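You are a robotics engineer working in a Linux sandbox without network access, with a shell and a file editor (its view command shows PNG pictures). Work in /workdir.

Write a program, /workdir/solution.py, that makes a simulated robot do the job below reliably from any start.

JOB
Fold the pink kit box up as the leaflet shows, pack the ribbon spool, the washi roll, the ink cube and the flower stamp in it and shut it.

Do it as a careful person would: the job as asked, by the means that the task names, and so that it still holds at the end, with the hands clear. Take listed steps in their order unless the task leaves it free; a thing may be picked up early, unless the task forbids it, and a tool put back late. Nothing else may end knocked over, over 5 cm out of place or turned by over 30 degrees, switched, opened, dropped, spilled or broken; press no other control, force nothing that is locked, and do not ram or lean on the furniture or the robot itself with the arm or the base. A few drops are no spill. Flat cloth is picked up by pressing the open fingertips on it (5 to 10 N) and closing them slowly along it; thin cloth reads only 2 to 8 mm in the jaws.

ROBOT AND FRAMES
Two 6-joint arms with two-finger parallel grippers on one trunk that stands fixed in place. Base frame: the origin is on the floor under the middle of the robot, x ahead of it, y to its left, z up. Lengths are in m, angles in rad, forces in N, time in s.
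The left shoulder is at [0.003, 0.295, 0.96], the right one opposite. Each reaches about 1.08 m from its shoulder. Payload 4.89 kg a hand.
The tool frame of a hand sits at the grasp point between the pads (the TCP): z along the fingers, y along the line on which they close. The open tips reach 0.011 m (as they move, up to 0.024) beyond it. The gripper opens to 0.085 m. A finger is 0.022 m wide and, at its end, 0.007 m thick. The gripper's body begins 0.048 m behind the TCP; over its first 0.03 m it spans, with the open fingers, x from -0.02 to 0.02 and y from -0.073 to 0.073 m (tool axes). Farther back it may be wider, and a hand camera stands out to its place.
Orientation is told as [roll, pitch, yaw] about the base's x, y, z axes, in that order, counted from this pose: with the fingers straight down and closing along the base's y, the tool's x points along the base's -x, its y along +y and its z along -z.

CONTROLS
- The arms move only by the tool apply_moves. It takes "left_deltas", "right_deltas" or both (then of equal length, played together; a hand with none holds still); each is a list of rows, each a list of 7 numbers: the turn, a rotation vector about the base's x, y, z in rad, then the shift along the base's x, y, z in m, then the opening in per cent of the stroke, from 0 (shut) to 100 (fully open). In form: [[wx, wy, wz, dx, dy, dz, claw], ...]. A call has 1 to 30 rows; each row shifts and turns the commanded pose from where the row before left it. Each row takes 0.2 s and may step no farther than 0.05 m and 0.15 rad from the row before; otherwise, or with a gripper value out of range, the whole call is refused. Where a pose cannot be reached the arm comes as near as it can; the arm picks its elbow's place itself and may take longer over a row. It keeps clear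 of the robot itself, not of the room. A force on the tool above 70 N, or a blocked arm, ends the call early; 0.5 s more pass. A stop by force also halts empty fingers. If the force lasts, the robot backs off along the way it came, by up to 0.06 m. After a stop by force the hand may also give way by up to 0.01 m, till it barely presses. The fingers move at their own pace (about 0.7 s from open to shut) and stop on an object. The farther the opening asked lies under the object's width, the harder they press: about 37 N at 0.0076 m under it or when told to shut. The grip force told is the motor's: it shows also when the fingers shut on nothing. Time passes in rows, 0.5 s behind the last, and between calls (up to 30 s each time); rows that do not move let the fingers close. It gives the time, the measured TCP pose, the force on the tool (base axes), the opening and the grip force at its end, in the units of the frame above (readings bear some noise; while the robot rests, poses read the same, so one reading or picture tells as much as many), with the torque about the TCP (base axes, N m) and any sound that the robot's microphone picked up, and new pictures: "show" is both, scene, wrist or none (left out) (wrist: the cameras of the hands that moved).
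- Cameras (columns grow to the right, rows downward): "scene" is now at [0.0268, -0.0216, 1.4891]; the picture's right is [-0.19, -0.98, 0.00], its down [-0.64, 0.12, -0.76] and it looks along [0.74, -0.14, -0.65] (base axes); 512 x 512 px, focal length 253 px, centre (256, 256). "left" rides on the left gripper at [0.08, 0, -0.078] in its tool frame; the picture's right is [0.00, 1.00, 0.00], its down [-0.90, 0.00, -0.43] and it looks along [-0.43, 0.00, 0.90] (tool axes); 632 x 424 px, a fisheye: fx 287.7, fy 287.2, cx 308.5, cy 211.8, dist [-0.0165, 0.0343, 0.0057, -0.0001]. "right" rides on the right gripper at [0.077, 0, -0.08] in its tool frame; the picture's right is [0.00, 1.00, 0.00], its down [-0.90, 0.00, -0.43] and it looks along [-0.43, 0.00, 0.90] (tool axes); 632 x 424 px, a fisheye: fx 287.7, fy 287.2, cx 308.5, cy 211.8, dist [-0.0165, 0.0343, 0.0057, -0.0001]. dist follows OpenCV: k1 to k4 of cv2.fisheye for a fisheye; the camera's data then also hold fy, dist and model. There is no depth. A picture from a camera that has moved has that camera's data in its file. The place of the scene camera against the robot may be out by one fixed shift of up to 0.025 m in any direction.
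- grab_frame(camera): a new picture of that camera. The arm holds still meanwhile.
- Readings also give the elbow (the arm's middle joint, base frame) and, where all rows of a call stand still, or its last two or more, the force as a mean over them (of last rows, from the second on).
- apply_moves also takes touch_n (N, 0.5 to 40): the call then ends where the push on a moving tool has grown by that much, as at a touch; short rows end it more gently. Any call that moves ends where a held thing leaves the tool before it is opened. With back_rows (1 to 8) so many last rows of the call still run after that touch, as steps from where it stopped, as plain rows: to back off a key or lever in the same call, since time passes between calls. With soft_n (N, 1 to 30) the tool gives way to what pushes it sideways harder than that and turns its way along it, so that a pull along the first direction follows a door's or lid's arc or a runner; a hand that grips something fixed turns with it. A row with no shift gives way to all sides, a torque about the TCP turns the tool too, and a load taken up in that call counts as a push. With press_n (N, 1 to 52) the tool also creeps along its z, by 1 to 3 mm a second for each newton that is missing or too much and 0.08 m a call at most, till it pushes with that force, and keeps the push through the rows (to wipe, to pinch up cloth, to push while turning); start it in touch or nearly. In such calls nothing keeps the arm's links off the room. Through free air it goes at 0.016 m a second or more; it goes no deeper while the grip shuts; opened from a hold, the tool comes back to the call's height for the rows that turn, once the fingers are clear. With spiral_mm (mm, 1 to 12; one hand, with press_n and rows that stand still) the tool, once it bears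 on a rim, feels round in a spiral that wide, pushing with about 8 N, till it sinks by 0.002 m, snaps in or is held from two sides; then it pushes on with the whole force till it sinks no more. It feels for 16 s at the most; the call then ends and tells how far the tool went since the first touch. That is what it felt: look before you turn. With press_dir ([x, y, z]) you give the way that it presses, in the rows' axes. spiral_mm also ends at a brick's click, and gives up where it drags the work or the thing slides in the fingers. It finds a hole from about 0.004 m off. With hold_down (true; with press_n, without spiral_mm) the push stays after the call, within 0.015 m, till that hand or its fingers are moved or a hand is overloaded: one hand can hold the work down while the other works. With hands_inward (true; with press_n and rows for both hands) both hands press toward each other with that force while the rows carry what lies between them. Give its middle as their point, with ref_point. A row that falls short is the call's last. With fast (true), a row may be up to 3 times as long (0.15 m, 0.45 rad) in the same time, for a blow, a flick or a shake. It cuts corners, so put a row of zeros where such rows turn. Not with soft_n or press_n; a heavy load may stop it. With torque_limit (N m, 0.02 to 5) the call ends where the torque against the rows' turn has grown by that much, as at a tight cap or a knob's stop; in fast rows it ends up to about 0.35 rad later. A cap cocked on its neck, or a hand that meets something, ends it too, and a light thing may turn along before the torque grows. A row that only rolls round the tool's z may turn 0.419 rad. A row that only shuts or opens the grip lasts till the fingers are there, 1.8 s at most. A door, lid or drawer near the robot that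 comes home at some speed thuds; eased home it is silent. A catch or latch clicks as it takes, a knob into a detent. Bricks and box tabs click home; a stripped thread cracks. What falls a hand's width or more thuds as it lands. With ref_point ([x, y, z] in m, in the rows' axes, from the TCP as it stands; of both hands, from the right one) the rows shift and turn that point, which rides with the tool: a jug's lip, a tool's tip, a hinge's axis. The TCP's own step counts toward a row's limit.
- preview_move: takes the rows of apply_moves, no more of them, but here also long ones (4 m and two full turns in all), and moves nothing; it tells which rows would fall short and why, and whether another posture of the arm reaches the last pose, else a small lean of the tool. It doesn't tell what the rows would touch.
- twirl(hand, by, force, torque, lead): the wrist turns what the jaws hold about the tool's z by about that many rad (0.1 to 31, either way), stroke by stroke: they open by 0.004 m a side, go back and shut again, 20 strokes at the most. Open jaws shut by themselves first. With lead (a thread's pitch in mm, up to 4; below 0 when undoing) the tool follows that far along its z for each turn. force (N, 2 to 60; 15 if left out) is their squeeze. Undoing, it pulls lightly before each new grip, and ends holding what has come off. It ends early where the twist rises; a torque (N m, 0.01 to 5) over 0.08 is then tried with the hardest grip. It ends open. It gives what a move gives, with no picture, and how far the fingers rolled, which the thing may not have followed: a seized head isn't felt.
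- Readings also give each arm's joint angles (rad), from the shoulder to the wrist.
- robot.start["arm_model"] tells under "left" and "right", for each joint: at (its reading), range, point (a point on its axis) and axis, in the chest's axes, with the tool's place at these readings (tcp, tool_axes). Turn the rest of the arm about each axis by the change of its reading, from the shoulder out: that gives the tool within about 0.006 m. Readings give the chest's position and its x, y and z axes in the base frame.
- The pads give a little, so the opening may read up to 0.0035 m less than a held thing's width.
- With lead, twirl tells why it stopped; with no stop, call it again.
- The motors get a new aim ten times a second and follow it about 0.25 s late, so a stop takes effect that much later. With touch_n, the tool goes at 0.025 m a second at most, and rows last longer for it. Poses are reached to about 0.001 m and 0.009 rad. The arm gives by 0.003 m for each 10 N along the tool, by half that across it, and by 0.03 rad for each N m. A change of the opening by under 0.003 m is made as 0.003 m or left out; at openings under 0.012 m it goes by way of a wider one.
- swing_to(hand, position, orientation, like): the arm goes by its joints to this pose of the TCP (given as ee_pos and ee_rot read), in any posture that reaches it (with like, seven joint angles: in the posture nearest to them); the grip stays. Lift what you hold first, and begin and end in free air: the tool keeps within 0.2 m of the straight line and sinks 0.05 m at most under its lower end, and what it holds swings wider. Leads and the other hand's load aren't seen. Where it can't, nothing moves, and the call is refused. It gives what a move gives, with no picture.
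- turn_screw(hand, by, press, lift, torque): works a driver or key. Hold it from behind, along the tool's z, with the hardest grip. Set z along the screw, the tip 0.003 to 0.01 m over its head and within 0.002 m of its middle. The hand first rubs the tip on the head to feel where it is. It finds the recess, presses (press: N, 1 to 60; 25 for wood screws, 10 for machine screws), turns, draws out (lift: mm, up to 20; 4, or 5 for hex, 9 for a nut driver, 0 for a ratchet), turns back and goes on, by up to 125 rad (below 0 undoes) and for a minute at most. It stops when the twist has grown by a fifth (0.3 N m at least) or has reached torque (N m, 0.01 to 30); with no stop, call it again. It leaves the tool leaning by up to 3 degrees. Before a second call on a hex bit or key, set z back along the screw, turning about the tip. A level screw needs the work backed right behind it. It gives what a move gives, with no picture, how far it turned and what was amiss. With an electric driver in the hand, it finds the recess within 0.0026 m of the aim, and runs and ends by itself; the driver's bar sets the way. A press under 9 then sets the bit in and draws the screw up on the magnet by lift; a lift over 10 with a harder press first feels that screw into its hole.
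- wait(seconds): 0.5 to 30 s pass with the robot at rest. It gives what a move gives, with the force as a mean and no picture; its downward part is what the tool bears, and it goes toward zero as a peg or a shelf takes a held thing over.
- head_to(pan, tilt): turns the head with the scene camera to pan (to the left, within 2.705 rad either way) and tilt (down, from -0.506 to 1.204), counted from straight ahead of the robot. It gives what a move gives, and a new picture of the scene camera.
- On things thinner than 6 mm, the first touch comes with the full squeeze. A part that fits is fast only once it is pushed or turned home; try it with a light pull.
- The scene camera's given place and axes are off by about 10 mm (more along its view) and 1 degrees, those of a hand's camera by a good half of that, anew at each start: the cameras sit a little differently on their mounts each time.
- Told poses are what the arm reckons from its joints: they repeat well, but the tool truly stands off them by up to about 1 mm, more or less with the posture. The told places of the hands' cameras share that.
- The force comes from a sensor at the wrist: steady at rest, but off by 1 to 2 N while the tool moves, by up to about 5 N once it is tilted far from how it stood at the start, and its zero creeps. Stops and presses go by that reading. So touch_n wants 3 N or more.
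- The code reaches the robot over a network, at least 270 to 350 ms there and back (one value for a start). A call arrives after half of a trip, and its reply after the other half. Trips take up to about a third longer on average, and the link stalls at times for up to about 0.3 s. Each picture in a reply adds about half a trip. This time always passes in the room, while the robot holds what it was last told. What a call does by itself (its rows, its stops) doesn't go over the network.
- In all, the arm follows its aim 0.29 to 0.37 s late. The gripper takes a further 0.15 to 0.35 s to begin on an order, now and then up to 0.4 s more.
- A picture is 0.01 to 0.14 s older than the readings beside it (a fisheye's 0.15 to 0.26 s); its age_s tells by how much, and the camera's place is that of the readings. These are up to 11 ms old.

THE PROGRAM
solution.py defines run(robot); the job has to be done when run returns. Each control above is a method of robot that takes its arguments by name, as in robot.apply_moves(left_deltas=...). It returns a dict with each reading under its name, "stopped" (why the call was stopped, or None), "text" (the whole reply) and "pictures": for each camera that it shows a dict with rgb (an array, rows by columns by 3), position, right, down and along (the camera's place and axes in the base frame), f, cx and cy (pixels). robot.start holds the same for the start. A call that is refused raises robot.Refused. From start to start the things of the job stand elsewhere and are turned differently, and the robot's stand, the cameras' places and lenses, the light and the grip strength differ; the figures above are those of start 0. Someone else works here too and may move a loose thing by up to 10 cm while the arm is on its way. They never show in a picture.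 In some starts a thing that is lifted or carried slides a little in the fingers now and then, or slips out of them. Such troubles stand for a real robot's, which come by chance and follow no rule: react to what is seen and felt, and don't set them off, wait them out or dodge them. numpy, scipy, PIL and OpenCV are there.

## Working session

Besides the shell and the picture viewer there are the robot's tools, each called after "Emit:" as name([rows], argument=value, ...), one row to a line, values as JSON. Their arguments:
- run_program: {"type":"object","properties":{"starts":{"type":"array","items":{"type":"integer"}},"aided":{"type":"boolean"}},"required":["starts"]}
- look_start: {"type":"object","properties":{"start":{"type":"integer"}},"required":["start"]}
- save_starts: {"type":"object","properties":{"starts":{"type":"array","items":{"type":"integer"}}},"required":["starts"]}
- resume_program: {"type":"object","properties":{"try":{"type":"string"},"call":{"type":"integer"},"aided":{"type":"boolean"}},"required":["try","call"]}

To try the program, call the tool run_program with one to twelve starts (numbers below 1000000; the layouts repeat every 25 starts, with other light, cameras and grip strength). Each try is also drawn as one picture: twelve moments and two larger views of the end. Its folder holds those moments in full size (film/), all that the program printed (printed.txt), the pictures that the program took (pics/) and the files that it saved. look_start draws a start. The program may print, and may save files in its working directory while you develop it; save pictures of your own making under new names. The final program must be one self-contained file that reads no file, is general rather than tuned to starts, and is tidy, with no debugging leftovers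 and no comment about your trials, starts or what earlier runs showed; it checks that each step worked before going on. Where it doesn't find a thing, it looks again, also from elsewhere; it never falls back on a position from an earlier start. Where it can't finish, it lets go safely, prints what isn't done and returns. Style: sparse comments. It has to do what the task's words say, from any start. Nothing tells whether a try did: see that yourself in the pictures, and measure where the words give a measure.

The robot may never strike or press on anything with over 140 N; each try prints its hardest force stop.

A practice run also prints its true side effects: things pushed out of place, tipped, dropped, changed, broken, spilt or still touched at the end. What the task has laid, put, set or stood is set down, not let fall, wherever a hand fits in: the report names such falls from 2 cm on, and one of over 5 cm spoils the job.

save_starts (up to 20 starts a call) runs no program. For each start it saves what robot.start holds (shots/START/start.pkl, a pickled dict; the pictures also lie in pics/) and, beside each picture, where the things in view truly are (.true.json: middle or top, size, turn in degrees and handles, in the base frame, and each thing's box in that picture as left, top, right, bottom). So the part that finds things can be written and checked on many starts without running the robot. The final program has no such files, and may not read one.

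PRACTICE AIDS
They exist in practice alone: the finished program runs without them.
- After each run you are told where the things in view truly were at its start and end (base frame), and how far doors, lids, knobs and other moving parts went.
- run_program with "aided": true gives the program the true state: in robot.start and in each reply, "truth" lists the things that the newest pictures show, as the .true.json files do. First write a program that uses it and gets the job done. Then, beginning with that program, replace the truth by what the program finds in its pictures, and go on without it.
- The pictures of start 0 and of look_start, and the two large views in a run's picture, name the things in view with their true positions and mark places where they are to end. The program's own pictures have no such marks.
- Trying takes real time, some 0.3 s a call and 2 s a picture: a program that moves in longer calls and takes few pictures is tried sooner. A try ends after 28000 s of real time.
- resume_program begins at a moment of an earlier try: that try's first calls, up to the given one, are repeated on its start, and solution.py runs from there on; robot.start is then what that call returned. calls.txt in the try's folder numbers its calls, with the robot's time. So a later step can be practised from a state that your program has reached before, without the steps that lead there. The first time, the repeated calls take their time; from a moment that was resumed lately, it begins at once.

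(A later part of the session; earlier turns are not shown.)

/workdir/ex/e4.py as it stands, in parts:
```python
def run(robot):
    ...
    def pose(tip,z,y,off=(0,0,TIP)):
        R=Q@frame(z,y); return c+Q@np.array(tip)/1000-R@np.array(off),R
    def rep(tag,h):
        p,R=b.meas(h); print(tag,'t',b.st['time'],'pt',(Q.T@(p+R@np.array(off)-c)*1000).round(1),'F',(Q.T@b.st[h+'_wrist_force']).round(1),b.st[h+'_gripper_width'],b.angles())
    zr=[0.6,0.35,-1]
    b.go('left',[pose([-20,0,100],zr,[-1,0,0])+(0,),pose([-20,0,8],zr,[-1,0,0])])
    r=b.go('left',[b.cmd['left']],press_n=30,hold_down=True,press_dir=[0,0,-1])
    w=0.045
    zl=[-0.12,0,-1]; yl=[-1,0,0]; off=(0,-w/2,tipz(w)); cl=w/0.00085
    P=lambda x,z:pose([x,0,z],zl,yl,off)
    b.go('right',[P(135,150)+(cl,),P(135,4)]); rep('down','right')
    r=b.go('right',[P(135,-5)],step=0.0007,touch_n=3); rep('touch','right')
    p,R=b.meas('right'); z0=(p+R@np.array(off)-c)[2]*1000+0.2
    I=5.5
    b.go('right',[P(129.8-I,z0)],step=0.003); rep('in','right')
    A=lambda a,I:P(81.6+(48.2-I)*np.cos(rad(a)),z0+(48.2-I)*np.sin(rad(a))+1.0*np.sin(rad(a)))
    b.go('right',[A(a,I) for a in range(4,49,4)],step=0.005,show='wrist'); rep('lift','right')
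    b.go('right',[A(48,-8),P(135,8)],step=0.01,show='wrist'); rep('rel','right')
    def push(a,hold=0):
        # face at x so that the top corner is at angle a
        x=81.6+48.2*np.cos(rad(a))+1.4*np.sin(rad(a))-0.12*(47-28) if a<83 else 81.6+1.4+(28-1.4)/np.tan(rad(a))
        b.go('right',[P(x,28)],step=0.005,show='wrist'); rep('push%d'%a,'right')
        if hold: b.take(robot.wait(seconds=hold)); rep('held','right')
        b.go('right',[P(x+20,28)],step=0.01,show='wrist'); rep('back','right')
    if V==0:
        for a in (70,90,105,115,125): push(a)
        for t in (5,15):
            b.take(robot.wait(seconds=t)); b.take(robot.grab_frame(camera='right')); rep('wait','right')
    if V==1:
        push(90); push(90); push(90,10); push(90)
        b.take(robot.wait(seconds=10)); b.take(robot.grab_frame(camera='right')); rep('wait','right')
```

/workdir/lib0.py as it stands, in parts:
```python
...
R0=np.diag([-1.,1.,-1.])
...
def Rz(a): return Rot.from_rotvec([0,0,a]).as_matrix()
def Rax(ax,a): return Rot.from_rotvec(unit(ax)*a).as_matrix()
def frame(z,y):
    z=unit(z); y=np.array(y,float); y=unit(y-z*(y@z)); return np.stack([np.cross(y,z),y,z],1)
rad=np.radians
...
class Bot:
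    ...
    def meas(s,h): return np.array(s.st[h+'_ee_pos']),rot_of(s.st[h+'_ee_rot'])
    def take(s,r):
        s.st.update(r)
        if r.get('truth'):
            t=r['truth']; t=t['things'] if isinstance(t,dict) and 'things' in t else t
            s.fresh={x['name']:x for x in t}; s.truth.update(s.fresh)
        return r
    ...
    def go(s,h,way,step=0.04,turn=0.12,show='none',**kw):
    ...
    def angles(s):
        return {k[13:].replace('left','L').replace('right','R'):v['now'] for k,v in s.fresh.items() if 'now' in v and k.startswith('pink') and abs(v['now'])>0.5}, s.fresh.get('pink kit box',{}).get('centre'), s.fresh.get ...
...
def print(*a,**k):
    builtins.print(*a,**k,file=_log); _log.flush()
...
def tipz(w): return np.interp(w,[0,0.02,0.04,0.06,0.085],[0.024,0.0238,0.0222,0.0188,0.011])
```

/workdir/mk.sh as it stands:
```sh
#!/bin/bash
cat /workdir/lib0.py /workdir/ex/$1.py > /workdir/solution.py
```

```bash
cd /workdir; for s in 1 26; do echo == $s; cat runs/008_start$s/log.txt; done
```

```text
== 1
/workdir/runs/008_start1 1
down t 8.0 pt [134.9   0.3   5.2] F [-0.4 -0.  -0.1] 0.0451 ({}, [0.742, -0.148, 0.741], -82.0, 0)
  STOP right stopped in row 7 (right hand): the force on the tool changed
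touch t 10.2 pt [134.7   0.5   1.8] F [ 0.2 -0.7  1.2] 0.0451 ({}, [0.742, -0.148, 0.741], -82.0, 0)
in t 12.0 pt [127.   -0.6   1.6] F [ 8.7 -1.  -0.3] 0.0469 ({}, [0.742, -0.148, 0.741], -82.0, 0)
lift t 16.2 pt [110.4  -0.3  33.6] F [ 0.2 -0.6 -0.2] 0.0451 ({'R side': 4.7}, [0.742, -0.148, 0.741], -82.0, 0)
rel t 18.5 pt [135.6   0.1   7. ] F [-0.3  0.1  0.7] 0.0451 ({'R side': 4.7}, [0.742, -0.148, 0.741], -82.0, 0)
push70 t 21.4 pt [97.  -0.2 26.2] F [ 0.1 -0.5  0.1] 0.0451 ({'R side': 4.7}, [0.742, -0.148, 0.741], -82.0, 0)
back t 23.1 pt [117.   -0.5  26.6] F [-0.6 -0.3 -0.2] 0.0451 ({'R side': 4.7}, [0.742, -0.148, 0.741], -82.0, 0)
push90 t 25.6 pt [82.9 -0.  26.8] F [-0.  -0.9  0.1] 0.0451 ({'R side': 4.7}, [0.743, -0.148, 0.741], -82.0, 0)
back t 27.2 pt [102.8  -0.4  26.2] F [-0.6 -0.3  0.1] 0.0451 ({'R side': 4.7}, [0.743, -0.148, 0.741], -82.0, 0)
push105 t 29.5 pt [75.8 -0.3 27. ] F [-0.1 -0.3 -0.1] 0.0451 ({'R side': 4.7}, [0.743, -0.148, 0.741], -82.0, 0)
back t 31.1 pt [95.9 -0.7 26.7] F [-0.1 -0.5  0.3] 0.0451 ({'R side': 4.7}, [0.743, -0.148, 0.741], -82.0, 0)
push115 t 33.3 pt [70.6 -0.6 26.6] F [ 0.4 -0.9 -0.3] 0.0451 ({'R side': 4.7}, [0.743, -0.148, 0.741], -82.0, 0)
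back t 35.1 pt [90.3 -0.4 26.7] F [-0.5 -0.1  0.2] 0.0451 ({'R side': 4.7}, [0.743, -0.148, 0.741], -82.0, 0)
push125 t 37.4 pt [63.9 -0.4 26.3] F [ 0.3 -0.3 -0.2] 0.0451 ({'R side': 4.7}, [0.743, -0.148, 0.741], -82.0, 0)
back t 39.1 pt [84.5 -1.  26.2] F [-0.4 -0.5  0.1] 0.0451 ({'R side': 4.8}, [0.743, -0.148, 0.741], -82.0, 0)
wait t 45.1 pt [84.4 -1.  26.2] F [-0.7 -0.1  0.1] 0.0451 ({'R side': 4.8}, [0.743, -0.149, 0.741], -82.0, 0)
wait t 61.5 pt [84.4 -0.9 26.2] F [-0.8 -0.4  0.1] 0.0451 ({'R side': 4.8}, [0.743, -0.149, 0.741], -82.0, 0)
== 26
/workdir/runs/008_start26 26
down t 8.0 pt [134.5  -0.3   4.9] F [ 0.3 -0.  -0.6] 0.0452 ({}, [0.742, -0.148, 0.741], -82.0, 0)
  STOP right stopped in row 9 (right hand): the force on the tool changed
touch t 10.6 pt [135.2  -0.2   0.9] F [-0.5  0.4  1.4] 0.0452 ({}, [0.742, -0.148, 0.741], -82.0, 0)
  short right [ 0.6 -3.3  0.2]
in t 12.3 pt [127.9  -0.    1.5] F [10.8 -0.8  0.7] 0.0473 ({'R side': 0.9}, [0.742, -0.148, 0.741], -82.0, 0)
lift t 15.8 pt [113.    0.2  35. ] F [ 8.  -0.4  3.4] 0.0467 ({'R side': 45.7}, [0.742, -0.148, 0.741], -82.0, 0)
rel t 19.1 pt [134.8   0.1   7.9] F [ 0.5  0.2 -0.5] 0.0452 ({'R side': 18.8}, [0.742, -0.148, 0.741], -82.0, 0)
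push90 t 22.6 pt [84.4  1.  27.3] F [ 4.8  1.2 -3.1] 0.0461 ({'R side': 85.4}, [0.742, -0.148, 0.741], -82.0, 0)
back t 24.3 pt [102.3   0.3  27.7] F [ 0.3  0.5 -0.9] 0.0452 ({'R side': 63.0}, [0.742, -0.148, 0.741], -82.0, 0)
push90 t 26.5 pt [83.4  0.3 28.6] F [4.5 0.4 1. ] 0.0461 ({'R side': 87.8}, [0.742, -0.148, 0.741], -82.0, 0)
back t 28.2 pt [102.1   0.6  28. ] F [ 0.2  0.6 -1.9] 0.0452 ({'R side': 63.6}, [0.742, -0.148, 0.741], -82.0, 0)
push90 t 30.4 pt [83.4 -0.1 28.8] F [ 4.4 -0.4  1.5] 0.0461 ({'R side': 87.4}, [0.742, -0.148, 0.741], -82.0, 0)
held t 41.3 pt [83.2  0.1 28.8] F [ 3.9 -0.1  1.3] 0.0461 ({'R side': 87.8}, [0.743, -0.148, 0.741], -82.0, 0)
back t 42.9 pt [102.2  -0.2  27.8] F [ 0.7  0.1 -0.7] 0.0452 ({'R side': 63.5}, [0.743, -0.148, 0.741], -82.0, 0)
push90 t 45.1 pt [82.7  0.1 28.5] F [4.3 1.3 0.9] 0.0461 ({'R side': 89.0}, [0.743, -0.148, 0.741], -82.0, 0)
back t 46.8 pt [101.4  -0.5  27.8] F [ 0.2  0.2 -1.1] 0.0452 ({'R side': 64.5}, [0.743, -0.148, 0.741], -82.0, 0)
wait t 57.8 pt [101.5  -0.3  27.8] F [ 0.6  0.5 -0.8] 0.0452 ({'R side': 64.3}, [0.743, -0.148, 0.741], -82.0, 0)
```

```bash
cd /workdir; python3 - <<'E'
s=open('ex/e4.py').read()
s=s.replace("[2]*1000+0.2","[2]*1000-0.6").replace("I=5.5","I=6.5").replace("zl=[-0.12,0,-1]","zl=[-0.09,0,-1]")
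s=s.replace("b.go('right',[A(48,-8),P(135,8)],step=0.01,show='wrist'); rep('rel','right')","b.go('right',[A(48,-12)],step=0.01,show='wrist'); rep('rel','right'); b.go('right',[P(140,30),P(138,8)],step=0.01)")
s=s.replace("P(x+20,28)","P(min(x+42,125),28)").replace("w=0.045","w=0.06")
s=s.replace("(70,90,105,115,125)","(70,90,105,120,135)").replace("push(90); push(90); push(90,10); push(90)","push(90); push(90); push(90,10); push(125,5)")
open('ex/e4.py','w').write(s)
E
./mk.sh e4
```

```text
(no output)
```

Emit:
run_program(starts=[1,26], aided=true)

```text
start 1: the program ran to its end; ended at 69 s after 22 calls; force stops 0; side effects: kit box is still touched; picture: runs/009_start1/film.png
truly, at the start (base frame, m): pink kit box middle [0.742, -0.148, 0.742], turned -82.0 degrees; ribbon spool middle [0.8, -0.561, 0.754], turned -162.0 degrees; pink kit box inside top [0.744, -0.148, 0.743], turned -82.0 degrees; washi roll middle [0.726, -0.581, 0.752], turned -162.0 degrees; ink cube middle [0.777, -0.478, 0.754], turned -167.0 degrees; flower stamp middle [0.706, -0.498, 0.754], turned -167.0 degrees; pink kit box left front ear middle [0.636, -0.056, 0.742], turned to -0.0 degrees (shut 90.0, open 0.0); pink kit box inner wall middle [0.598, -0.168, 0.742], turned to 0.0 degrees (shut 90.0, open 0.0); pink kit box wall top middle [0.625, -0.164, 0.742], turned to 0.0 degrees (shut 90.0, open 0.0); pink kit box front wall middle [0.652, -0.16, 0.742], turned to -0.0 degrees (shut 90.0, open 0.0); pink kit box left side middle [0.728, -0.043, 0.742], turned to 0.0 degrees (shut 90.0, open 0.0); pink kit box left back ear middle [0.817, -0.031, 0.741], turned to 0.0 degrees (shut 90.0, open 0.0); pink kit box right front ear middle [0.665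, -0.265, 0.742], turned to -0.0 degrees (shut 90.0, open 0.0); pink kit box back wall middle [0.832, -0.136, 0.742], turned to 0.2 degrees (shut 90.0, open 0.0); pink kit box right side middle [0.756, -0.253, 0.742], turned to -0.0 degrees (shut 90.0, open 0.0); goods tray middle [0.752, -0.53, 0.746], turned -165.0 degrees
truly, at the end (base frame, m): pink kit box middle [0.743, -0.148, 0.741], turned -82.0 degrees; ribbon spool middle [0.8, -0.561, 0.754], turned -162.0 degrees; pink kit box inside top [0.745, -0.148, 0.743], turned -82.0 degrees; washi roll middle [0.726, -0.581, 0.752], turned -162.0 degrees; ink cube middle [0.777, -0.478, 0.754], turned -167.0 degrees; flower stamp middle [0.706, -0.498, 0.754], turned -167.0 degrees; pink kit box right side middle [0.756, -0.238, 0.764], turned to 68.0 degrees (shut 90.0, open 0.0); pink kit box left side middle [0.729, -0.044, 0.742], turned to 0.1 degrees (shut 90.0, open 0.0); pink kit box front wall middle [0.653, -0.161, 0.742], turned to 0.0 degrees (shut 90.0, open 0.0); pink kit box right back ear middle [0.845, -0.226, 0.764], turned to -0.3 degrees (shut 90.0, open 0.0); pink kit box right front ear middle [0.664, -0.251, 0.764], turned to 0.0 degrees (shut 90.0, open 0.0); pink kit box back wall middle [0.833, -0.136, 0.742], turned to 0.4 degrees (shut 90.0, open 0.0); pink kit box left front ear middle [0.637, -0.057, 0.742], turned to 0.0 degrees (shut 90.0, open 0.0); pink kit box wall top middle [0.626, -0.165, 0.742], turned to -0.0 degrees (shut 90.0, open 0.0); pink kit box left back ear middle [0.818, -0.031, 0.742], turned to 0.2 degrees (shut 90.0, open 0.0); pink kit box inner wall middle [0.6, -0.168, 0.742], turned to -0.0 degrees (shut 90.0, open 0.0)
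truly, parts that move: pink kit box left front ear turns from 90 (shut) to 0 (open) degrees: -0 at the start, -0 to -0 on the way, 0 at the end; pink kit box inner wall turns from 90 (shut) to 0 (open) degrees: 0 at the start, 0 to 0 on the way, -0 at the end; pink kit box wall top turns from 90 (shut) to 0 (open) degrees: 0 at the start, 0 to 0 on the way, -0 at the end; pink kit box front wall turns from 90 (shut) to 0 (open) degrees: -0 at the start, -0 to -0 on the way, 0 at the end; pink kit box left side turns from 90 (shut) to 0 (open) degrees: 0 at the start, 0 to 0.1 on the way, 0.1 at the end; pink kit box left back ear turns from 90 (shut) to 0 (open) degrees: 0 at the start, 0 to 0.2 on the way, 0.2 at the end; pink kit box right front ear turns from 90 (shut) to 0 (open) degrees: -0 at the start, -0 to -0 on the way, 0 at the end; pink kit box back wall turns from 90 (shut) to 0 (open) degrees: 0.2 at the start, 0.2 to 0.4 on the way, 0.4 at the end

start 26: the program ran to its end; ended at 71 s after 20 calls; force stops 0; side effects: kit box is still touched; picture: runs/009_start26/film.png
truly, at the start (base frame, m): pink kit box middle [0.742, -0.148, 0.742], turned -82.0 degrees; ribbon spool middle [0.8, -0.561, 0.754], turned -162.0 degrees; pink kit box inside top [0.744, -0.148, 0.743], turned -82.0 degrees; washi roll middle [0.726, -0.581, 0.752], turned -162.0 degrees; ink cube middle [0.777, -0.478, 0.754], turned -167.0 degrees; flower stamp middle [0.706, -0.498, 0.754], turned -167.0 degrees; pink kit box left front ear middle [0.636, -0.056, 0.742], turned to -0.0 degrees (shut 90.0, open 0.0); pink kit box inner wall middle [0.598, -0.168, 0.742], turned to 0.0 degrees (shut 90.0, open 0.0); pink kit box wall top middle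 [0.625, -0.164, 0.742], turned to 0.0 degrees (shut 90.0, open 0.0); pink kit box front wall middle [0.652, -0.16, 0.742], turned to -0.0 degrees (shut 90.0, open 0.0); pink kit box left side middle [0.728, -0.043, 0.742], turned to 0.0 degrees (shut 90.0, open 0.0); pink kit box right front ear middle [0.665, -0.265, 0.742], turned to -0.0 degrees (shut 90.0, open 0.0); goods tray middle [0.752, -0.53, 0.746], turned -165.0 degrees; pink kit box left back ear middle [0.817, -0.031, 0.741], turned to 0.0 degrees (shut 90.0, open 0.0); pink kit box right side middle [0.756, -0.253, 0.742], turned to -0.0 degrees (shut 90.0, open 0.0); pink kit box back wall middle [0.832, -0.136, 0.742], turned to 0.2 degrees (shut 90.0, open 0.0)
truly, at the end (base frame, m): pink kit box middle [0.743, -0.148, 0.741], turned -82.0 degrees; ribbon spool middle [0.8, -0.561, 0.754], turned -162.0 degrees; pink kit box inside top [0.745, -0.148, 0.743], turned -82.0 degrees; washi roll middle [0.726, -0.581, 0.752], turned -162.0 degrees; ink cube middle [0.777, -0.478, 0.754], turned -167.0 degrees; flower stamp middle [0.706, -0.498, 0.754], turned -167.0 degrees; pink kit box right side middle [0.755, -0.237, 0.764], turned to 68.9 degrees (shut 90.0, open 0.0); pink kit box left side middle [0.728, -0.043, 0.742], turned to 0.1 degrees (shut 90.0, open 0.0); pink kit box right back ear middle [0.845, -0.225, 0.764], turned to 0.0 degrees (shut 90.0, open 0.0); pink kit box front wall middle [0.653, -0.16, 0.742], turned to 0.0 degrees (shut 90.0, open 0.0); pink kit box right front ear middle [0.664, -0.25, 0.764], turned to -0.0 degrees (shut 90.0, open 0.0); pink kit box back wall middle [0.833, -0.135, 0.742], turned to 0.3 degrees (shut 90.0, open 0.0); pink kit box left front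 ear middle [0.637, -0.056, 0.742], turned to 0.0 degrees (shut 90.0, open 0.0); pink kit box wall top middle [0.626, -0.164, 0.742], turned to -0.0 degrees (shut 90.0, open 0.0); pink kit box left back ear middle [0.818, -0.031, 0.742], turned to 0.1 degrees (shut 90.0, open 0.0); pink kit box inner wall middle [0.599, -0.168, 0.742], turned to -0.0 degrees (shut 90.0, open 0.0)
truly, parts that move: pink kit box left front ear turns from 90 (shut) to 0 (open) degrees: -0 at the start, -0 to -0 on the way, 0 at the end; pink kit box inner wall turns from 90 (shut) to 0 (open) degrees: 0 at the start, 0 to 0 on the way, -0 at the end; pink kit box wall top turns from 90 (shut) to 0 (open) degrees: 0 at the start, 0 to 0 on the way, -0 at the end; pink kit box front wall turns from 90 (shut) to 0 (open) degrees: -0 at the start, -0 to -0 on the way, 0 at the end; pink kit box left side turns from 90 (shut) to 0 (open) degrees: 0 at the start, 0 to 0.1 on the way, 0.1 at the end; pink kit box right front ear turns from 90 (shut) to 0 (open) degrees: -0 at the start, -0 to -0 on the way, -0 at the end; pink kit box left back ear turns from 90 (shut) to 0 (open) degrees: 0 at the start, 0 to 0.1 on the way, 0.1 at the end; pink kit box right side turns from 90 (shut) to 0 (open) degrees: -0 at the start, -0 to 119.2 on the way, 68.9 at the end
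```

```bash
cd /workdir; for s in 1 26; do echo == $s; cat runs/009_start$s/log.txt | cut -d'(' -f1,2 | sed 's/, \[0.74.*//'; done
```

```text
== 1
/workdir/runs/009_start1 1
down t 8.8 pt [135.6   0.7   4. ] F [-0.2  0.   0.2] 0.0598 ({}
  STOP right stopped in row 7 (right hand): the force on the tool changed
touch t 11.0 pt [136.1   0.9   1.3] F [-0.4 -1.2  1.4] 0.0598 ({}
  short right [ 0.9 -3.5 -0.1]
in t 13.0 pt [127.    0.4   0.7] F [11.1  1.3  0.7] 0.0619 ({}
  short right [ 0.8 -3.5  1.4]
lift t 16.4 pt [113.2   0.4  34. ] F [9.6 0.3 3.7] 0.0619 ({'R side': 43.9}
rel t 17.9 pt [121.5   0.3  45.7] F [-0.  -0.2  0.1] 0.0605 ({'R side': 17.9}
push70 t 23.0 pt [98.3 -0.7 28.8] F [ 4.  -0.5  0.7] 0.0609 ({'R side': 66.7}
back t 24.7 pt [125.1  -0.1  28. ] F [ 0.1 -0.4 -0.1] 0.0605 ({'R side': 31.8}
  short right [ 1.1 -5.9 16.5]
push90 t 27.6 pt [89.9 -0.1 45.7] F [ 13.5 -10.5  33.9] 0.0655 ({'R side': 72.7}
back t 29.7 pt [125.   -0.3  28. ] F [-0.4 -0.5 -0.1] 0.0605 ({'R side': 34.2}
push105 t 32.8 pt [76.7  0.6 28.3] F [4.2 0.2 1. ] 0.0612 ({'R side': 98.1}
back t 34.9 pt [116.8  -0.4  27.7] F [-0.5 -0.4 -0.2] 0.0605 ({'R side': 48.9}
push120 t 38.2 pt [69.1  0.4 27.8] F [ 4.5 -0.7 -0.3] 0.0612 ({'R side': 113.4}
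back t 40.2 pt [109.1   0.4  27.7] F [-0.4 -0.   0.1] 0.0605 ({'R side': 57.6}
push135 t 43.5 pt [57.3 -0.2 27.5] F [ 3.8 -0.1  0.7] 0.0612 ({'R side': 132.4}
back t 45.6 pt [97.8  0.7 28.3] F [-0.2 -0.1 -0.1] 0.0605 ({'R side': 68.1}
wait t 51.8 pt [97.7  0.7 28.3] F [-0.2  0.   0. ] 0.0605 ({'R side': 68.0}
wait t 68.1 pt [97.7  0.7 28.3] F [-0.  -0.2  0. ] 0.0605 ({'R side': 68.0}
== 26
/workdir/runs/009_start26 26
down t 9.0 pt [135.3  -0.    4.5] F [-0.  -0.1  0.6] 0.0603 ({}
  STOP right stopped in row 10 (right hand): the force on the tool change
touch t 11.9 pt [135.9   0.    0.5] F [-0.6 -0.1  1.4] 0.06 ({}
  short right [ 0.7 -4.2  0.2]
in t 13.8 pt [127.6   0.1   0.2] F [12.2 -0.1  0.2] 0.0623 ({}
  short right [ 0.8 -3.5  1.8]
lift t 17.2 pt [113.2   0.3  33.6] F [10.2 -0.4  4.2] 0.0623 ({'R side': 44.5}
rel t 18.8 pt [120.6   0.1  45. ] F [-0.6  0.5  0.1] 0.0603 ({'R side': 18.2}
push90 t 24.5 pt [84.5  0.4 28.5] F [ 4.8  1.6 -1.3] 0.0612 ({'R side': 84.8}
back t 26.6 pt [124.8   0.2  28.1] F [0.1 0.1 0. ] 0.0609 ({'R side': 41.9}
push90 t 29.6 pt [84.6  0.9 29.5] F [4.3 1.4 0.9] 0.0615 ({'R side': 84.6}
back t 31.8 pt [124.7   1.   28.8] F [-0.4  0.3 -0.2] 0.0609 ({'R side': 44.3}
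push90 t 34.7 pt [84.2  1.3 28.8] F [ 4.  -0.3  0.5] 0.0615 ({'R side': 85.2}
held t 45.7 pt [84.2  1.5 28.8] F [3.6 0.6 0.1] 0.0612 ({'R side': 85.3}
back t 47.7 pt [125.4   1.6  28. ] F [ 0.5  0.4 -1.1] 0.0609 ({'R side': 49.1}
push125 t 51.4 pt [66.2  1.9 28.3] F [ 4.5  0.3 -0.5] 0.0612 ({'R side': 118.7}
held t 57.4 pt [65.9  1.9 28.5] F [ 3.6  0.1 -0.5] 0.0612 ({'R side': 119.2}
back t 59.4 pt [107.3   2.5  28.2] F [-0.3  0.6 -0.7] 0.0609 ({'R side': 68.9}
wait t 70.3 pt [107.1   2.4  28.1] F [-0.4  0.7 -0.7] 0.0609 ({'R side': 68.9}
```

```bash
cd /workdir; cat > ex/e5.py <<'E'
def run(robot):
    b=Bot(robot)
    B=b.truth['pink kit box']; c=np.array(B['centre'][:2]+[0.74]); Q=Rz(rad(B['yaw']))
    if START==10:
        Rr=Rax([1,0,0],rad(90-25.5))@Rz(rad(-90))@R0
        Rr=frame([0,np.sin(rad(115)),-np.cos(rad(115))],[1,0,0])
        for ya,cl in ((0,100),(0,0),(90,0)):
            b.go('left',[(np.array([0.62,0.1,0.98]),Rz(rad(ya))@R0,cl)])
            if ya==0 and cl: b.go('right',[(np.array([0.62,-0.2,1.02]),Rz(rad(-90))@R0,100),(np.array([0.62,-0.12,1.12]),Rr,100)])
            b.take(robot.grab_frame(camera='right')); print(b.meas('left'))
        for d in (0.0,):
            r=robot.preview_move(right_deltas=[[0,0,0,0,0.02,0,100]]*12); print(r['text'])
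            r=robot.preview_move(left_deltas=[[0,0,0,0.04,-0.0,0,0]]*12); print(r)
    else:
        def rep(tag):
            print(tag,b.st['time'],b.st['left_ee_pos'],np.degrees(b.st['left_ee_rot']).round(1),b.st['left_wrist_force'],b.st['left_torque'],b.angles())
        cl=100 if START==12 else 0
        F=10
        p=c+Q@[0,0.0,0.003+tipz(cl*0.00085)]
        b.go('left',[(p+[0,0,0.1],R0,cl),(p+[0,0,0.003],R0)])
        b.go('left',[(p,R0)]+[(p,R0)]*3,press_n=F,show='wrist'); rep('press')
        p=b.cmd['left'][0]
        b.go('left',[(p+[-0.04,0.02,0],R0)],step=0.01,press_n=F,show='wrist'); rep('drag')
        p=b.cmd['left'][0]
        b.go('left',[(p,Rz(rad(30))@R0)],press_n=F,show='wrist'); rep('turn')
        p=b.cmd['left'][0]
        b.go('left',[(p+[-0.04,0.04,0],R0)],step=0.02,show='wrist'); rep('both nopress')
        p=b.cmd['left'][0]
        b.go('left',[(p+[0,0,0.1],R0)],show='wrist'); rep('up')
E
./mk.sh e5
```

```text
(no output)
```

Emit:
run_program(starts=[10,12,37], aided=true)

```text
start 10: the program ran to its end; ended at 18 s after 10 calls; force stops 0; side effects: none; picture: runs/010_start10/film.png
truly, at the start (base frame, m): pink kit box middle [0.774, -0.039, 0.741], turned 6.0 degrees; ribbon spool middle [0.708, -0.409, 0.754], turned 121.0 degrees; pink kit box inside top [0.774, -0.038, 0.743], turned 6.0 degrees; washi roll middle [0.672, -0.342, 0.752], turned 121.0 degrees; ink cube middle [0.784, -0.368, 0.754], turned 116.0 degrees; flower stamp middle [0.749, -0.303, 0.754], turned 116.0 degrees; goods tray middle [0.728, -0.355, 0.746], turned 118.0 degrees; pink kit box left back ear middle [0.66, 0.04, 0.741], turned to 0.0 degrees (shut 90.0, open 0.0); pink kit box left side middle [0.669, -0.05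, 0.741], turned to -0.0 degrees (shut 90.0, open 0.0); pink kit box left lid wing middle [0.662, 0.129, 0.741], turned to 0.0 degrees (shut 90.0, open 0.0); pink kit box back wall middle [0.765, 0.051, 0.741], turned to -0.0 degrees (shut 90.0, open 0.0); pink kit box left front ear middle [0.678, -0.142, 0.741], turned to -0.0 degrees (shut 90.0, open 0.0); pink kit box lid middle [0.757, 0.136, 0.741], turned to -0.0 degrees (shut 90.0, open 0.0); pink kit box inner wall middle [0.788, -0.184, 0.741], turned to 0.0 degrees (shut 90.0, open 0.0); pink kit box lid flap middle [0.749, 0.216, 0.741], turned to 0.0 degrees (shut 90.0, open 0.0); pink kit box front wall middle [0.783, -0.13, 0.741], turned to -0.0 degrees (shut 90.0, open 0.0)
truly, at the end (base frame, m): pink kit box middle [0.774, -0.039, 0.741], turned 6.0 degrees; ribbon spool middle [0.708, -0.409, 0.754], turned 121.0 degrees; pink kit box inside top [0.774, -0.038, 0.743], turned 6.0 degrees; washi roll middle [0.672, -0.342, 0.752], turned 121.0 degrees; ink cube middle [0.784, -0.368, 0.754], turned 116.0 degrees; flower stamp middle [0.749, -0.303, 0.754], turned 116.0 degrees; pink kit box left lid wing middle [0.662, 0.129, 0.741], turned to 0.0 degrees (shut 90.0, open 0.0); pink kit box left back ear middle [0.66, 0.04, 0.741], turned to 0.0 degrees (shut 90.0, open 0.0); pink kit box lid middle [0.757, 0.136, 0.741], turned to -0.0 degrees (shut 90.0, open 0.0); pink kit box back wall middle [0.765, 0.051, 0.741], turned to -0.0 degrees (shut 90.0, open 0.0); pink kit box left side middle [0.669, -0.05, 0.741], turned to -0.0 degrees (shut 90.0, open 0.0); pink kit box lid flap middle [0.749, 0.216, 0.741], turned to 0.0 degrees (shut 90.0, open 0.0); pink kit box right lid wing middle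 [0.851, 0.148, 0.741], turned to 0.0 degrees (shut 90.0, open 0.0); pink kit box left front ear middle [0.678, -0.142, 0.741], turned to -0.0 degrees (shut 90.0, open 0.0); pink kit box right back ear middle [0.87, 0.061, 0.741], turned to 0.0 degrees (shut 90.0, open 0.0); pink kit box front wall middle [0.783, -0.13, 0.741], turned to -0.0 degrees (shut 90.0, open 0.0)
truly, parts that move: pink kit box left back ear turns from 90 (shut) to 0 (open) degrees: 0 at the start, 0 to 0 on the way, 0 at the end; pink kit box left side turns from 90 (shut) to 0 (open) degrees: -0 at the start, -0 to -0 on the way, -0 at the end; pink kit box left lid wing turns from 90 (shut) to 0 (open) degrees: 0 at the start, 0 to 0 on the way, 0 at the end; pink kit box back wall turns from 90 (shut) to 0 (open) degrees: -0 at the start, -0 to -0 on the way, -0 at the end; pink kit box left front ear turns from 90 (shut) to 0 (open) degrees: -0 at the start, -0 to -0 on the way, -0 at the end; pink kit box lid turns from 90 (shut) to 0 (open) degrees: -0 at the start, -0 to -0 on the way, -0 at the end; pink kit box inner wall turns from 90 (shut) to 0 (open) degrees: 0 at the start, 0 to 0 on the way, 0 at the end; pink kit box lid flap turns from 90 (shut) to 0 (open) degrees: 0 at the start, 0 to 0 on the way, 0 at the end

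start 12: the program ran to its end; ended at 14 s after 6 calls; force stops 0; side effects: none; picture: runs/010_start12/film.png
truly, at the start (base frame, m): pink kit box middle [0.76, -0.028, 0.741], turned -8.0 degrees; ribbon spool middle [0.84, -0.351, 0.754], turned -171.0 degrees; pink kit box inside top [0.76, -0.027, 0.743], turned -8.0 degrees; washi roll middle [0.764, -0.359, 0.752], turned -171.0 degrees; ink cube middle [0.83, -0.266, 0.754], turned -176.0 degrees; flower stamp middle [0.757, -0.274, 0.754], turned -176.0 degrees; pink kit box left back ear middle [0.668, 0.075, 0.741], turned to 0.0 degrees (shut 90.0, open 0.0); pink kit box left lid wing middle [0.69, 0.162, 0.741], turned to 0.0 degrees (shut 90.0, open 0.0); pink kit box left side middle [0.655, -0.014, 0.741], turned to -0.0 degrees (shut 90.0, open 0.0); pink kit box back wall middle [0.772, 0.062, 0.741], turned to -0.0 degrees (shut 90.0, open 0.0); pink kit box lid middle [0.784, 0.146, 0.741], turned to -0.0 degrees (shut 90.0, open 0.0); pink kit box left front ear middle [0.643, -0.106, 0.741], turned to -0.0 degrees (shut 90.0, open 0.0); pink kit box lid flap middle [0.795, 0.226, 0.741], turned to 0.0 degrees (shut 90.0, open 0.0); pink kit box inner wall middle [0.74, -0.172, 0.741], turned to 0.0 degrees (shut 90.0, open 0.0); pink kit box wall top middle [0.744, -0.146, 0.741], turned to -0.0 degrees (shut 90.0, open 0.0); goods tray middle [0.797, -0.312, 0.746], turned -174.0 degrees
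truly, at the end (base frame, m): pink kit box middle [0.694, 0.0, 0.742], turned -18.0 degrees; ribbon spool middle [0.84, -0.351, 0.754], turned -171.0 degrees; pink kit box inside top [0.695, 0.001, 0.743], turned -18.0 degrees; washi roll middle [0.764, -0.359, 0.752], turned -171.0 degrees; ink cube middle [0.83, -0.266, 0.754], turned -176.0 degrees; flower stamp middle [0.757, -0.274, 0.754], turned -176.0 degrees; pink kit box back wall middle [0.723, 0.086, 0.742], turned to -0.0 degrees (shut 90.0, open 0.0); pink kit box left side middle [0.594, 0.033, 0.742], turned to 0.3 degrees (shut 90.0, open 0.0); pink kit box left back ear middle [0.622, 0.118, 0.742], turned to 0.2 degrees (shut 90.0, open 0.0); pink kit box front wall middle [0.666, -0.086, 0.742], turned to 0.1 degrees (shut 90.0, open 0.0); pink kit box right side middle [0.795, -0.033, 0.742], turned to 0.4 degrees (shut 90.0, open 0.0); pink kit box left front ear middle [0.565, -0.055, 0.742], turned to 0.0 degrees (shut 90.0, open 0.0); pink kit box right back ear middle [0.823, 0.052, 0.742], turned to 0.3 degrees (shut 90.0, open 0.0); pink kit box wall top middle [0.657, -0.112, 0.742], turned to -0.0 degrees (shut 90.0, open 0.0); pink kit box lid middle [0.75, 0.167, 0.741], turned to 0.0 degrees (shut 90.0, open 0.0); pink kit box left lid wing middle [0.66, 0.2, 0.742], turned to 0.2 degrees (shut 90.0, open 0.0)
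truly, parts that move: pink kit box left back ear turns from 90 (shut) to 0 (open) degrees: 0 at the start, 0 to 0.2 on the way, 0.2 at the end; pink kit box left lid wing turns from 90 (shut) to 0 (open) degrees: 0 at the start, 0 to 0.2 on the way, 0.2 at the end; pink kit box left side turns from 90 (shut) to 0 (open) degrees: -0 at the start, -0 to 0.3 on the way, 0.3 at the end; pink kit box back wall turns from 90 (shut) to 0 (open) degrees: -0 at the start, -0 to -0 on the way, -0 at the end; pink kit box lid turns from 90 (shut) to 0 (open) degrees: -0 at the start, -0 to -0 on the way, 0 at the end; pink kit box left front ear turns from 90 (shut) to 0 (open) degrees: -0 at the start, -0 to -0 on the way, 0 at the end; pink kit box lid flap turns from 90 (shut) to 0 (open) degrees: 0 at the start, 0 to 0 on the way, 0 at the end; pink kit box inner wall turns from 90 (shut) to 0 (open) degrees: 0 at the start, 0 to 0 on the way, -0 at the end

start 37: the program ran to its end; ended at 14 s after 6 calls; force stops 0; side effects: none; picture: runs/010_start37/film.png
truly, at the start (base frame, m): pink kit box middle [0.76, -0.028, 0.741], turned -8.0 degrees; ribbon spool middle [0.84, -0.351, 0.754], turned -171.0 degrees; pink kit box inside top [0.76, -0.027, 0.743], turned -8.0 degrees; washi roll middle [0.764, -0.359, 0.752], turned -171.0 degrees; ink cube middle [0.83, -0.266, 0.754], turned -176.0 degrees; flower stamp middle [0.757, -0.274, 0.754], turned -176.0 degrees; pink kit box left back ear middle [0.668, 0.075, 0.741], turned to 0.0 degrees (shut 90.0, open 0.0); pink kit box left side middle [0.655, -0.014, 0.741], turned to -0.0 degrees (shut 90.0, open 0.0); pink kit box left lid wing middle [0.69, 0.162, 0.741], turned to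 0.0 degrees (shut 90.0, open 0.0); pink kit box left front ear middle [0.643, -0.106, 0.741], turned to -0.0 degrees (shut 90.0, open 0.0); pink kit box back wall middle [0.772, 0.062, 0.741], turned to -0.0 degrees (shut 90.0, open 0.0); pink kit box lid middle [0.784, 0.146, 0.741], turned to -0.0 degrees (shut 90.0, open 0.0); pink kit box lid flap middle [0.795, 0.226, 0.741], turned to 0.0 degrees (shut 90.0, open 0.0); pink kit box front wall middle [0.748, -0.118, 0.741], turned to -0.0 degrees (shut 90.0, open 0.0); pink kit box wall top middle [0.744, -0.146, 0.741], turned to -0.0 degrees (shut 90.0, open 0.0); pink kit box inner wall middle [0.74, -0.172, 0.741], turned to 0.0 degrees (shut 90.0, open 0.0)
truly, at the end (base frame, m): pink kit box middle [0.706, 0.01, 0.741], turned -14.0 degrees; ribbon spool middle [0.84, -0.351, 0.754], turned -171.0 degrees; pink kit box inside top [0.706, 0.012, 0.743], turned -14.0 degrees; washi roll middle [0.764, -0.359, 0.752], turned -171.0 degrees; ink cube middle [0.83, -0.266, 0.754], turned -176.0 degrees; flower stamp middle [0.757, -0.274, 0.754], turned -176.0 degrees; pink kit box left side middle [0.603, 0.036, 0.742], turned to 0.2 degrees (shut 90.0, open 0.0); pink kit box back wall middle [0.728, 0.098, 0.742], turned to 0.0 degrees (shut 90.0, open 0.0); pink kit box left back ear middle [0.625, 0.123, 0.742], turned to 0.4 degrees (shut 90.0, open 0.0); pink kit box front wall middle [0.684, -0.078, 0.741], turned to -0.0 degrees (shut 90.0, open 0.0); pink kit box left front ear middle [0.581, -0.054, 0.742], turned to 0.0 degrees (shut 90.0, open 0.0); pink kit box right side middle [0.808, -0.015, 0.742], turned to 0.4 degrees (shut 90.0, open 0.0); pink kit box wall top middle [0.677, -0.104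, 0.741], turned to 0.0 degrees (shut 90.0, open 0.0); pink kit box right back ear middle [0.83, 0.072, 0.742], turned to 0.2 degrees (shut 90.0, open 0.0); pink kit box inner wall middle [0.671, -0.131, 0.742], turned to 0.0 degrees (shut 90.0, open 0.0); pink kit box lid middle [0.748, 0.181, 0.742], turned to -0.0 degrees (shut 90.0, open 0.0)
truly, parts that move: pink kit box left back ear turns from 90 (shut) to 0 (open) degrees: 0 at the start, 0 to 0.4 on the way, 0.4 at the end; pink kit box left side turns from 90 (shut) to 0 (open) degrees: -0 at the start, -0 to 0.2 on the way, 0.2 at the end; pink kit box left lid wing turns from 90 (shut) to 0 (open) degrees: 0 at the start, 0 to 0 on the way, 0 at the end; pink kit box left front ear turns from 90 (shut) to 0 (open) degrees: -0 at the start, -0 to -0 on the way, 0 at the end; pink kit box back wall turns from 90 (shut) to 0 (open) degrees: -0 at the start, -0 to 0.1 on the way, 0 at the end; pink kit box lid turns from 90 (shut) to 0 (open) degrees: -0 at the start, -0 to -0 on the way, -0 at the end; pink kit box lid flap turns from 90 (shut) to 0 (open) degrees: 0 at the start, 0 to 0 on the way, 0 at the end; pink kit box front wall turns from 90 (shut) to 0 (open) degrees: -0 at the start, -0 to -0 on the way, -0 at the end
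```

```bash
cd /workdir; for s in 10 12 37; do echo == $s; cat runs/010_start$s/log.txt | cut -c1-900; done; python3 -c "
from PIL import Image
import glob
f=sorted(glob.glob('runs/010_start10/pics/*right.png'))
W=Image.new('RGB',(632*3,424))
for i in (0,1,2): W.paste(Image.open(f[-3+i]).point(lambda v:255*(v/255)**0.6),(632*i,0))
W.save('v.png')"
```

```text
== 10
(array([0.62  , 0.0999, 0.9801]), array([[-1.,  0.,  0.],
       [ 0.,  1.,  0.],
       [ 0.,  0., -1.]]))
(array([0.62  , 0.0999, 0.9801]), array([[-1.,  0.,  0.],
       [ 0.,  1.,  0.],
       [ 0.,  0., -1.]]))
(array([0.6203, 0.0999, 0.9804]), array([[ 0.00220367, -0.99999557, -0.00199999],
       [-0.99999757, -0.00220367, -0.00000441],
       [ 0.        ,  0.002     , -0.999998  ]]))
right hand would fall short: row 6, 7, 8, 9, 10, 11, 12 (row 6: joint 4 at its end (1 is at the shoulder); short by 0.021 m and 0.0 rad; another posture of the arm reaches the last pose)
{'stopped': None, 'text': 'left hand would fall short: row 7, 8, 9, 10, 11, 12 (row 7: joint 3 at its end (1 is at the shoulder); short by 0.015 m and 0.0 rad; no clear posture reaches the last pose from here)', 'left hand would fall short': 'row 7, 8, 9, 10, 11, 12 (row 7: joint 3 at its end (1 is at the shoulder); short by 0.015 m and 0.0 rad; no clear posture reaches the last pose from here)', 'truth': [{'name': 'pink kit box', 'centre': [0.774, -0.039, 0.741], 'size': [0.163, 0.133, 0.003], 'yaw': 6.0, 'tilt': 0, 'foot_top_z': [0.74, 0.743]}, {'name': 'ribbon spool', 'centre': [0.708, -0.409, 0.754], 'size': [0.042, 0.042, 0.02], 'yaw': 121.0, 'tilt': 0, 'foot_top_z': [0.744, 0.764]}, {'name': 'pink kit box inside', 'top': [0.774, -0.038, 0.743], 'size': [0.136, 0.096], 'yaw': 6.0}, {'name': 'washi roll', 'centre': [0.672, -0.342, 0.752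], 'size': [0.042, 0.042, 0.016], 'yaw': 121.0, 
== 12
press 5.0 [0.7598, -0.0281, 0.7543] [-0.1 -0.1  0.2] [-2.9, 1.4, 10.1] [0.11, 0.04, 0.02] ({}, [0.76, -0.028, 0.741], -8.0, 0)
drag 7.2 [0.7217, -0.0088, 0.7539] [-0.5 -0.2  0. ] [4.3, -2.2, 7.9] [0.13, 0.16, -0.01] ({}, [0.728, -0.017, 0.741], -10.0, 0)
turn 9.4 [0.7198, -0.0089, 0.753] [ 0.3  0.4 29.4] [-0.4, -1.6, 8.2] [0.07, -0.1, -0.23] ({}, [0.728, -0.017, 0.741], -10.0, 0)
both nopress 11.7 [0.6814, 0.031, 0.7531] [-0.4 -0.2  1.1] [2.8, -2.1, 8.5] [-0.16, -0.05, 0.19] ({}, [0.695, -0.001, 0.741], -18.0, 0)
  STOP left stopped in row 3 (left hand): the held thing left the tool; 
up 13.3 [0.679, 0.0318, 0.8233] [ 0.1 -0.3  0.5] [-0.1, -0.3, -0.2] [0.03, -0.03, 0.0] ({}, [0.694, 0.0, 0.742], -18.0, 0)
== 37
press 4.7 [0.7601, -0.0282, 0.767] [0.1 0.1 0. ] [-2.8, 3.0, 11.2] [-0.19, 0.05, 0.0] ({}, [0.76, -0.028, 0.741], -8.0, 0)
drag 7.0 [0.7219, -0.0087, 0.7672] [-0.2 -0.5  0. ] [3.5, -1.4, 7.7] [0.03, 0.1, 0.0] ({}, [0.735, -0.016, 0.741], -9.0, 0)
turn 9.2 [0.7218, -0.0089, 0.767] [-0.4  0.1 29.6] [2.3, -1.4, 10.4] [-0.1, 0.07, -0.06] ({}, [0.734, -0.016, 0.741], -9.0, 0)
both nopress 11.5 [0.6824, 0.0298, 0.7669] [ 0.3 -0.1  0.5] [2.0, -3.4, 11.5] [-0.14, -0.1, 0.05] ({}, [0.707, 0.009, 0.741], -14.0, 0)
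  short left [-1.9  1.  -6.3]
up 13.2 [0.6799, 0.0321, 0.8607] [0.7 0.2 0.4] [-0.7, -0.4, 0.5] [0.06, -0.09, -0.02] ({}, [0.706, 0.01, 0.741], -14.0, 0)
```

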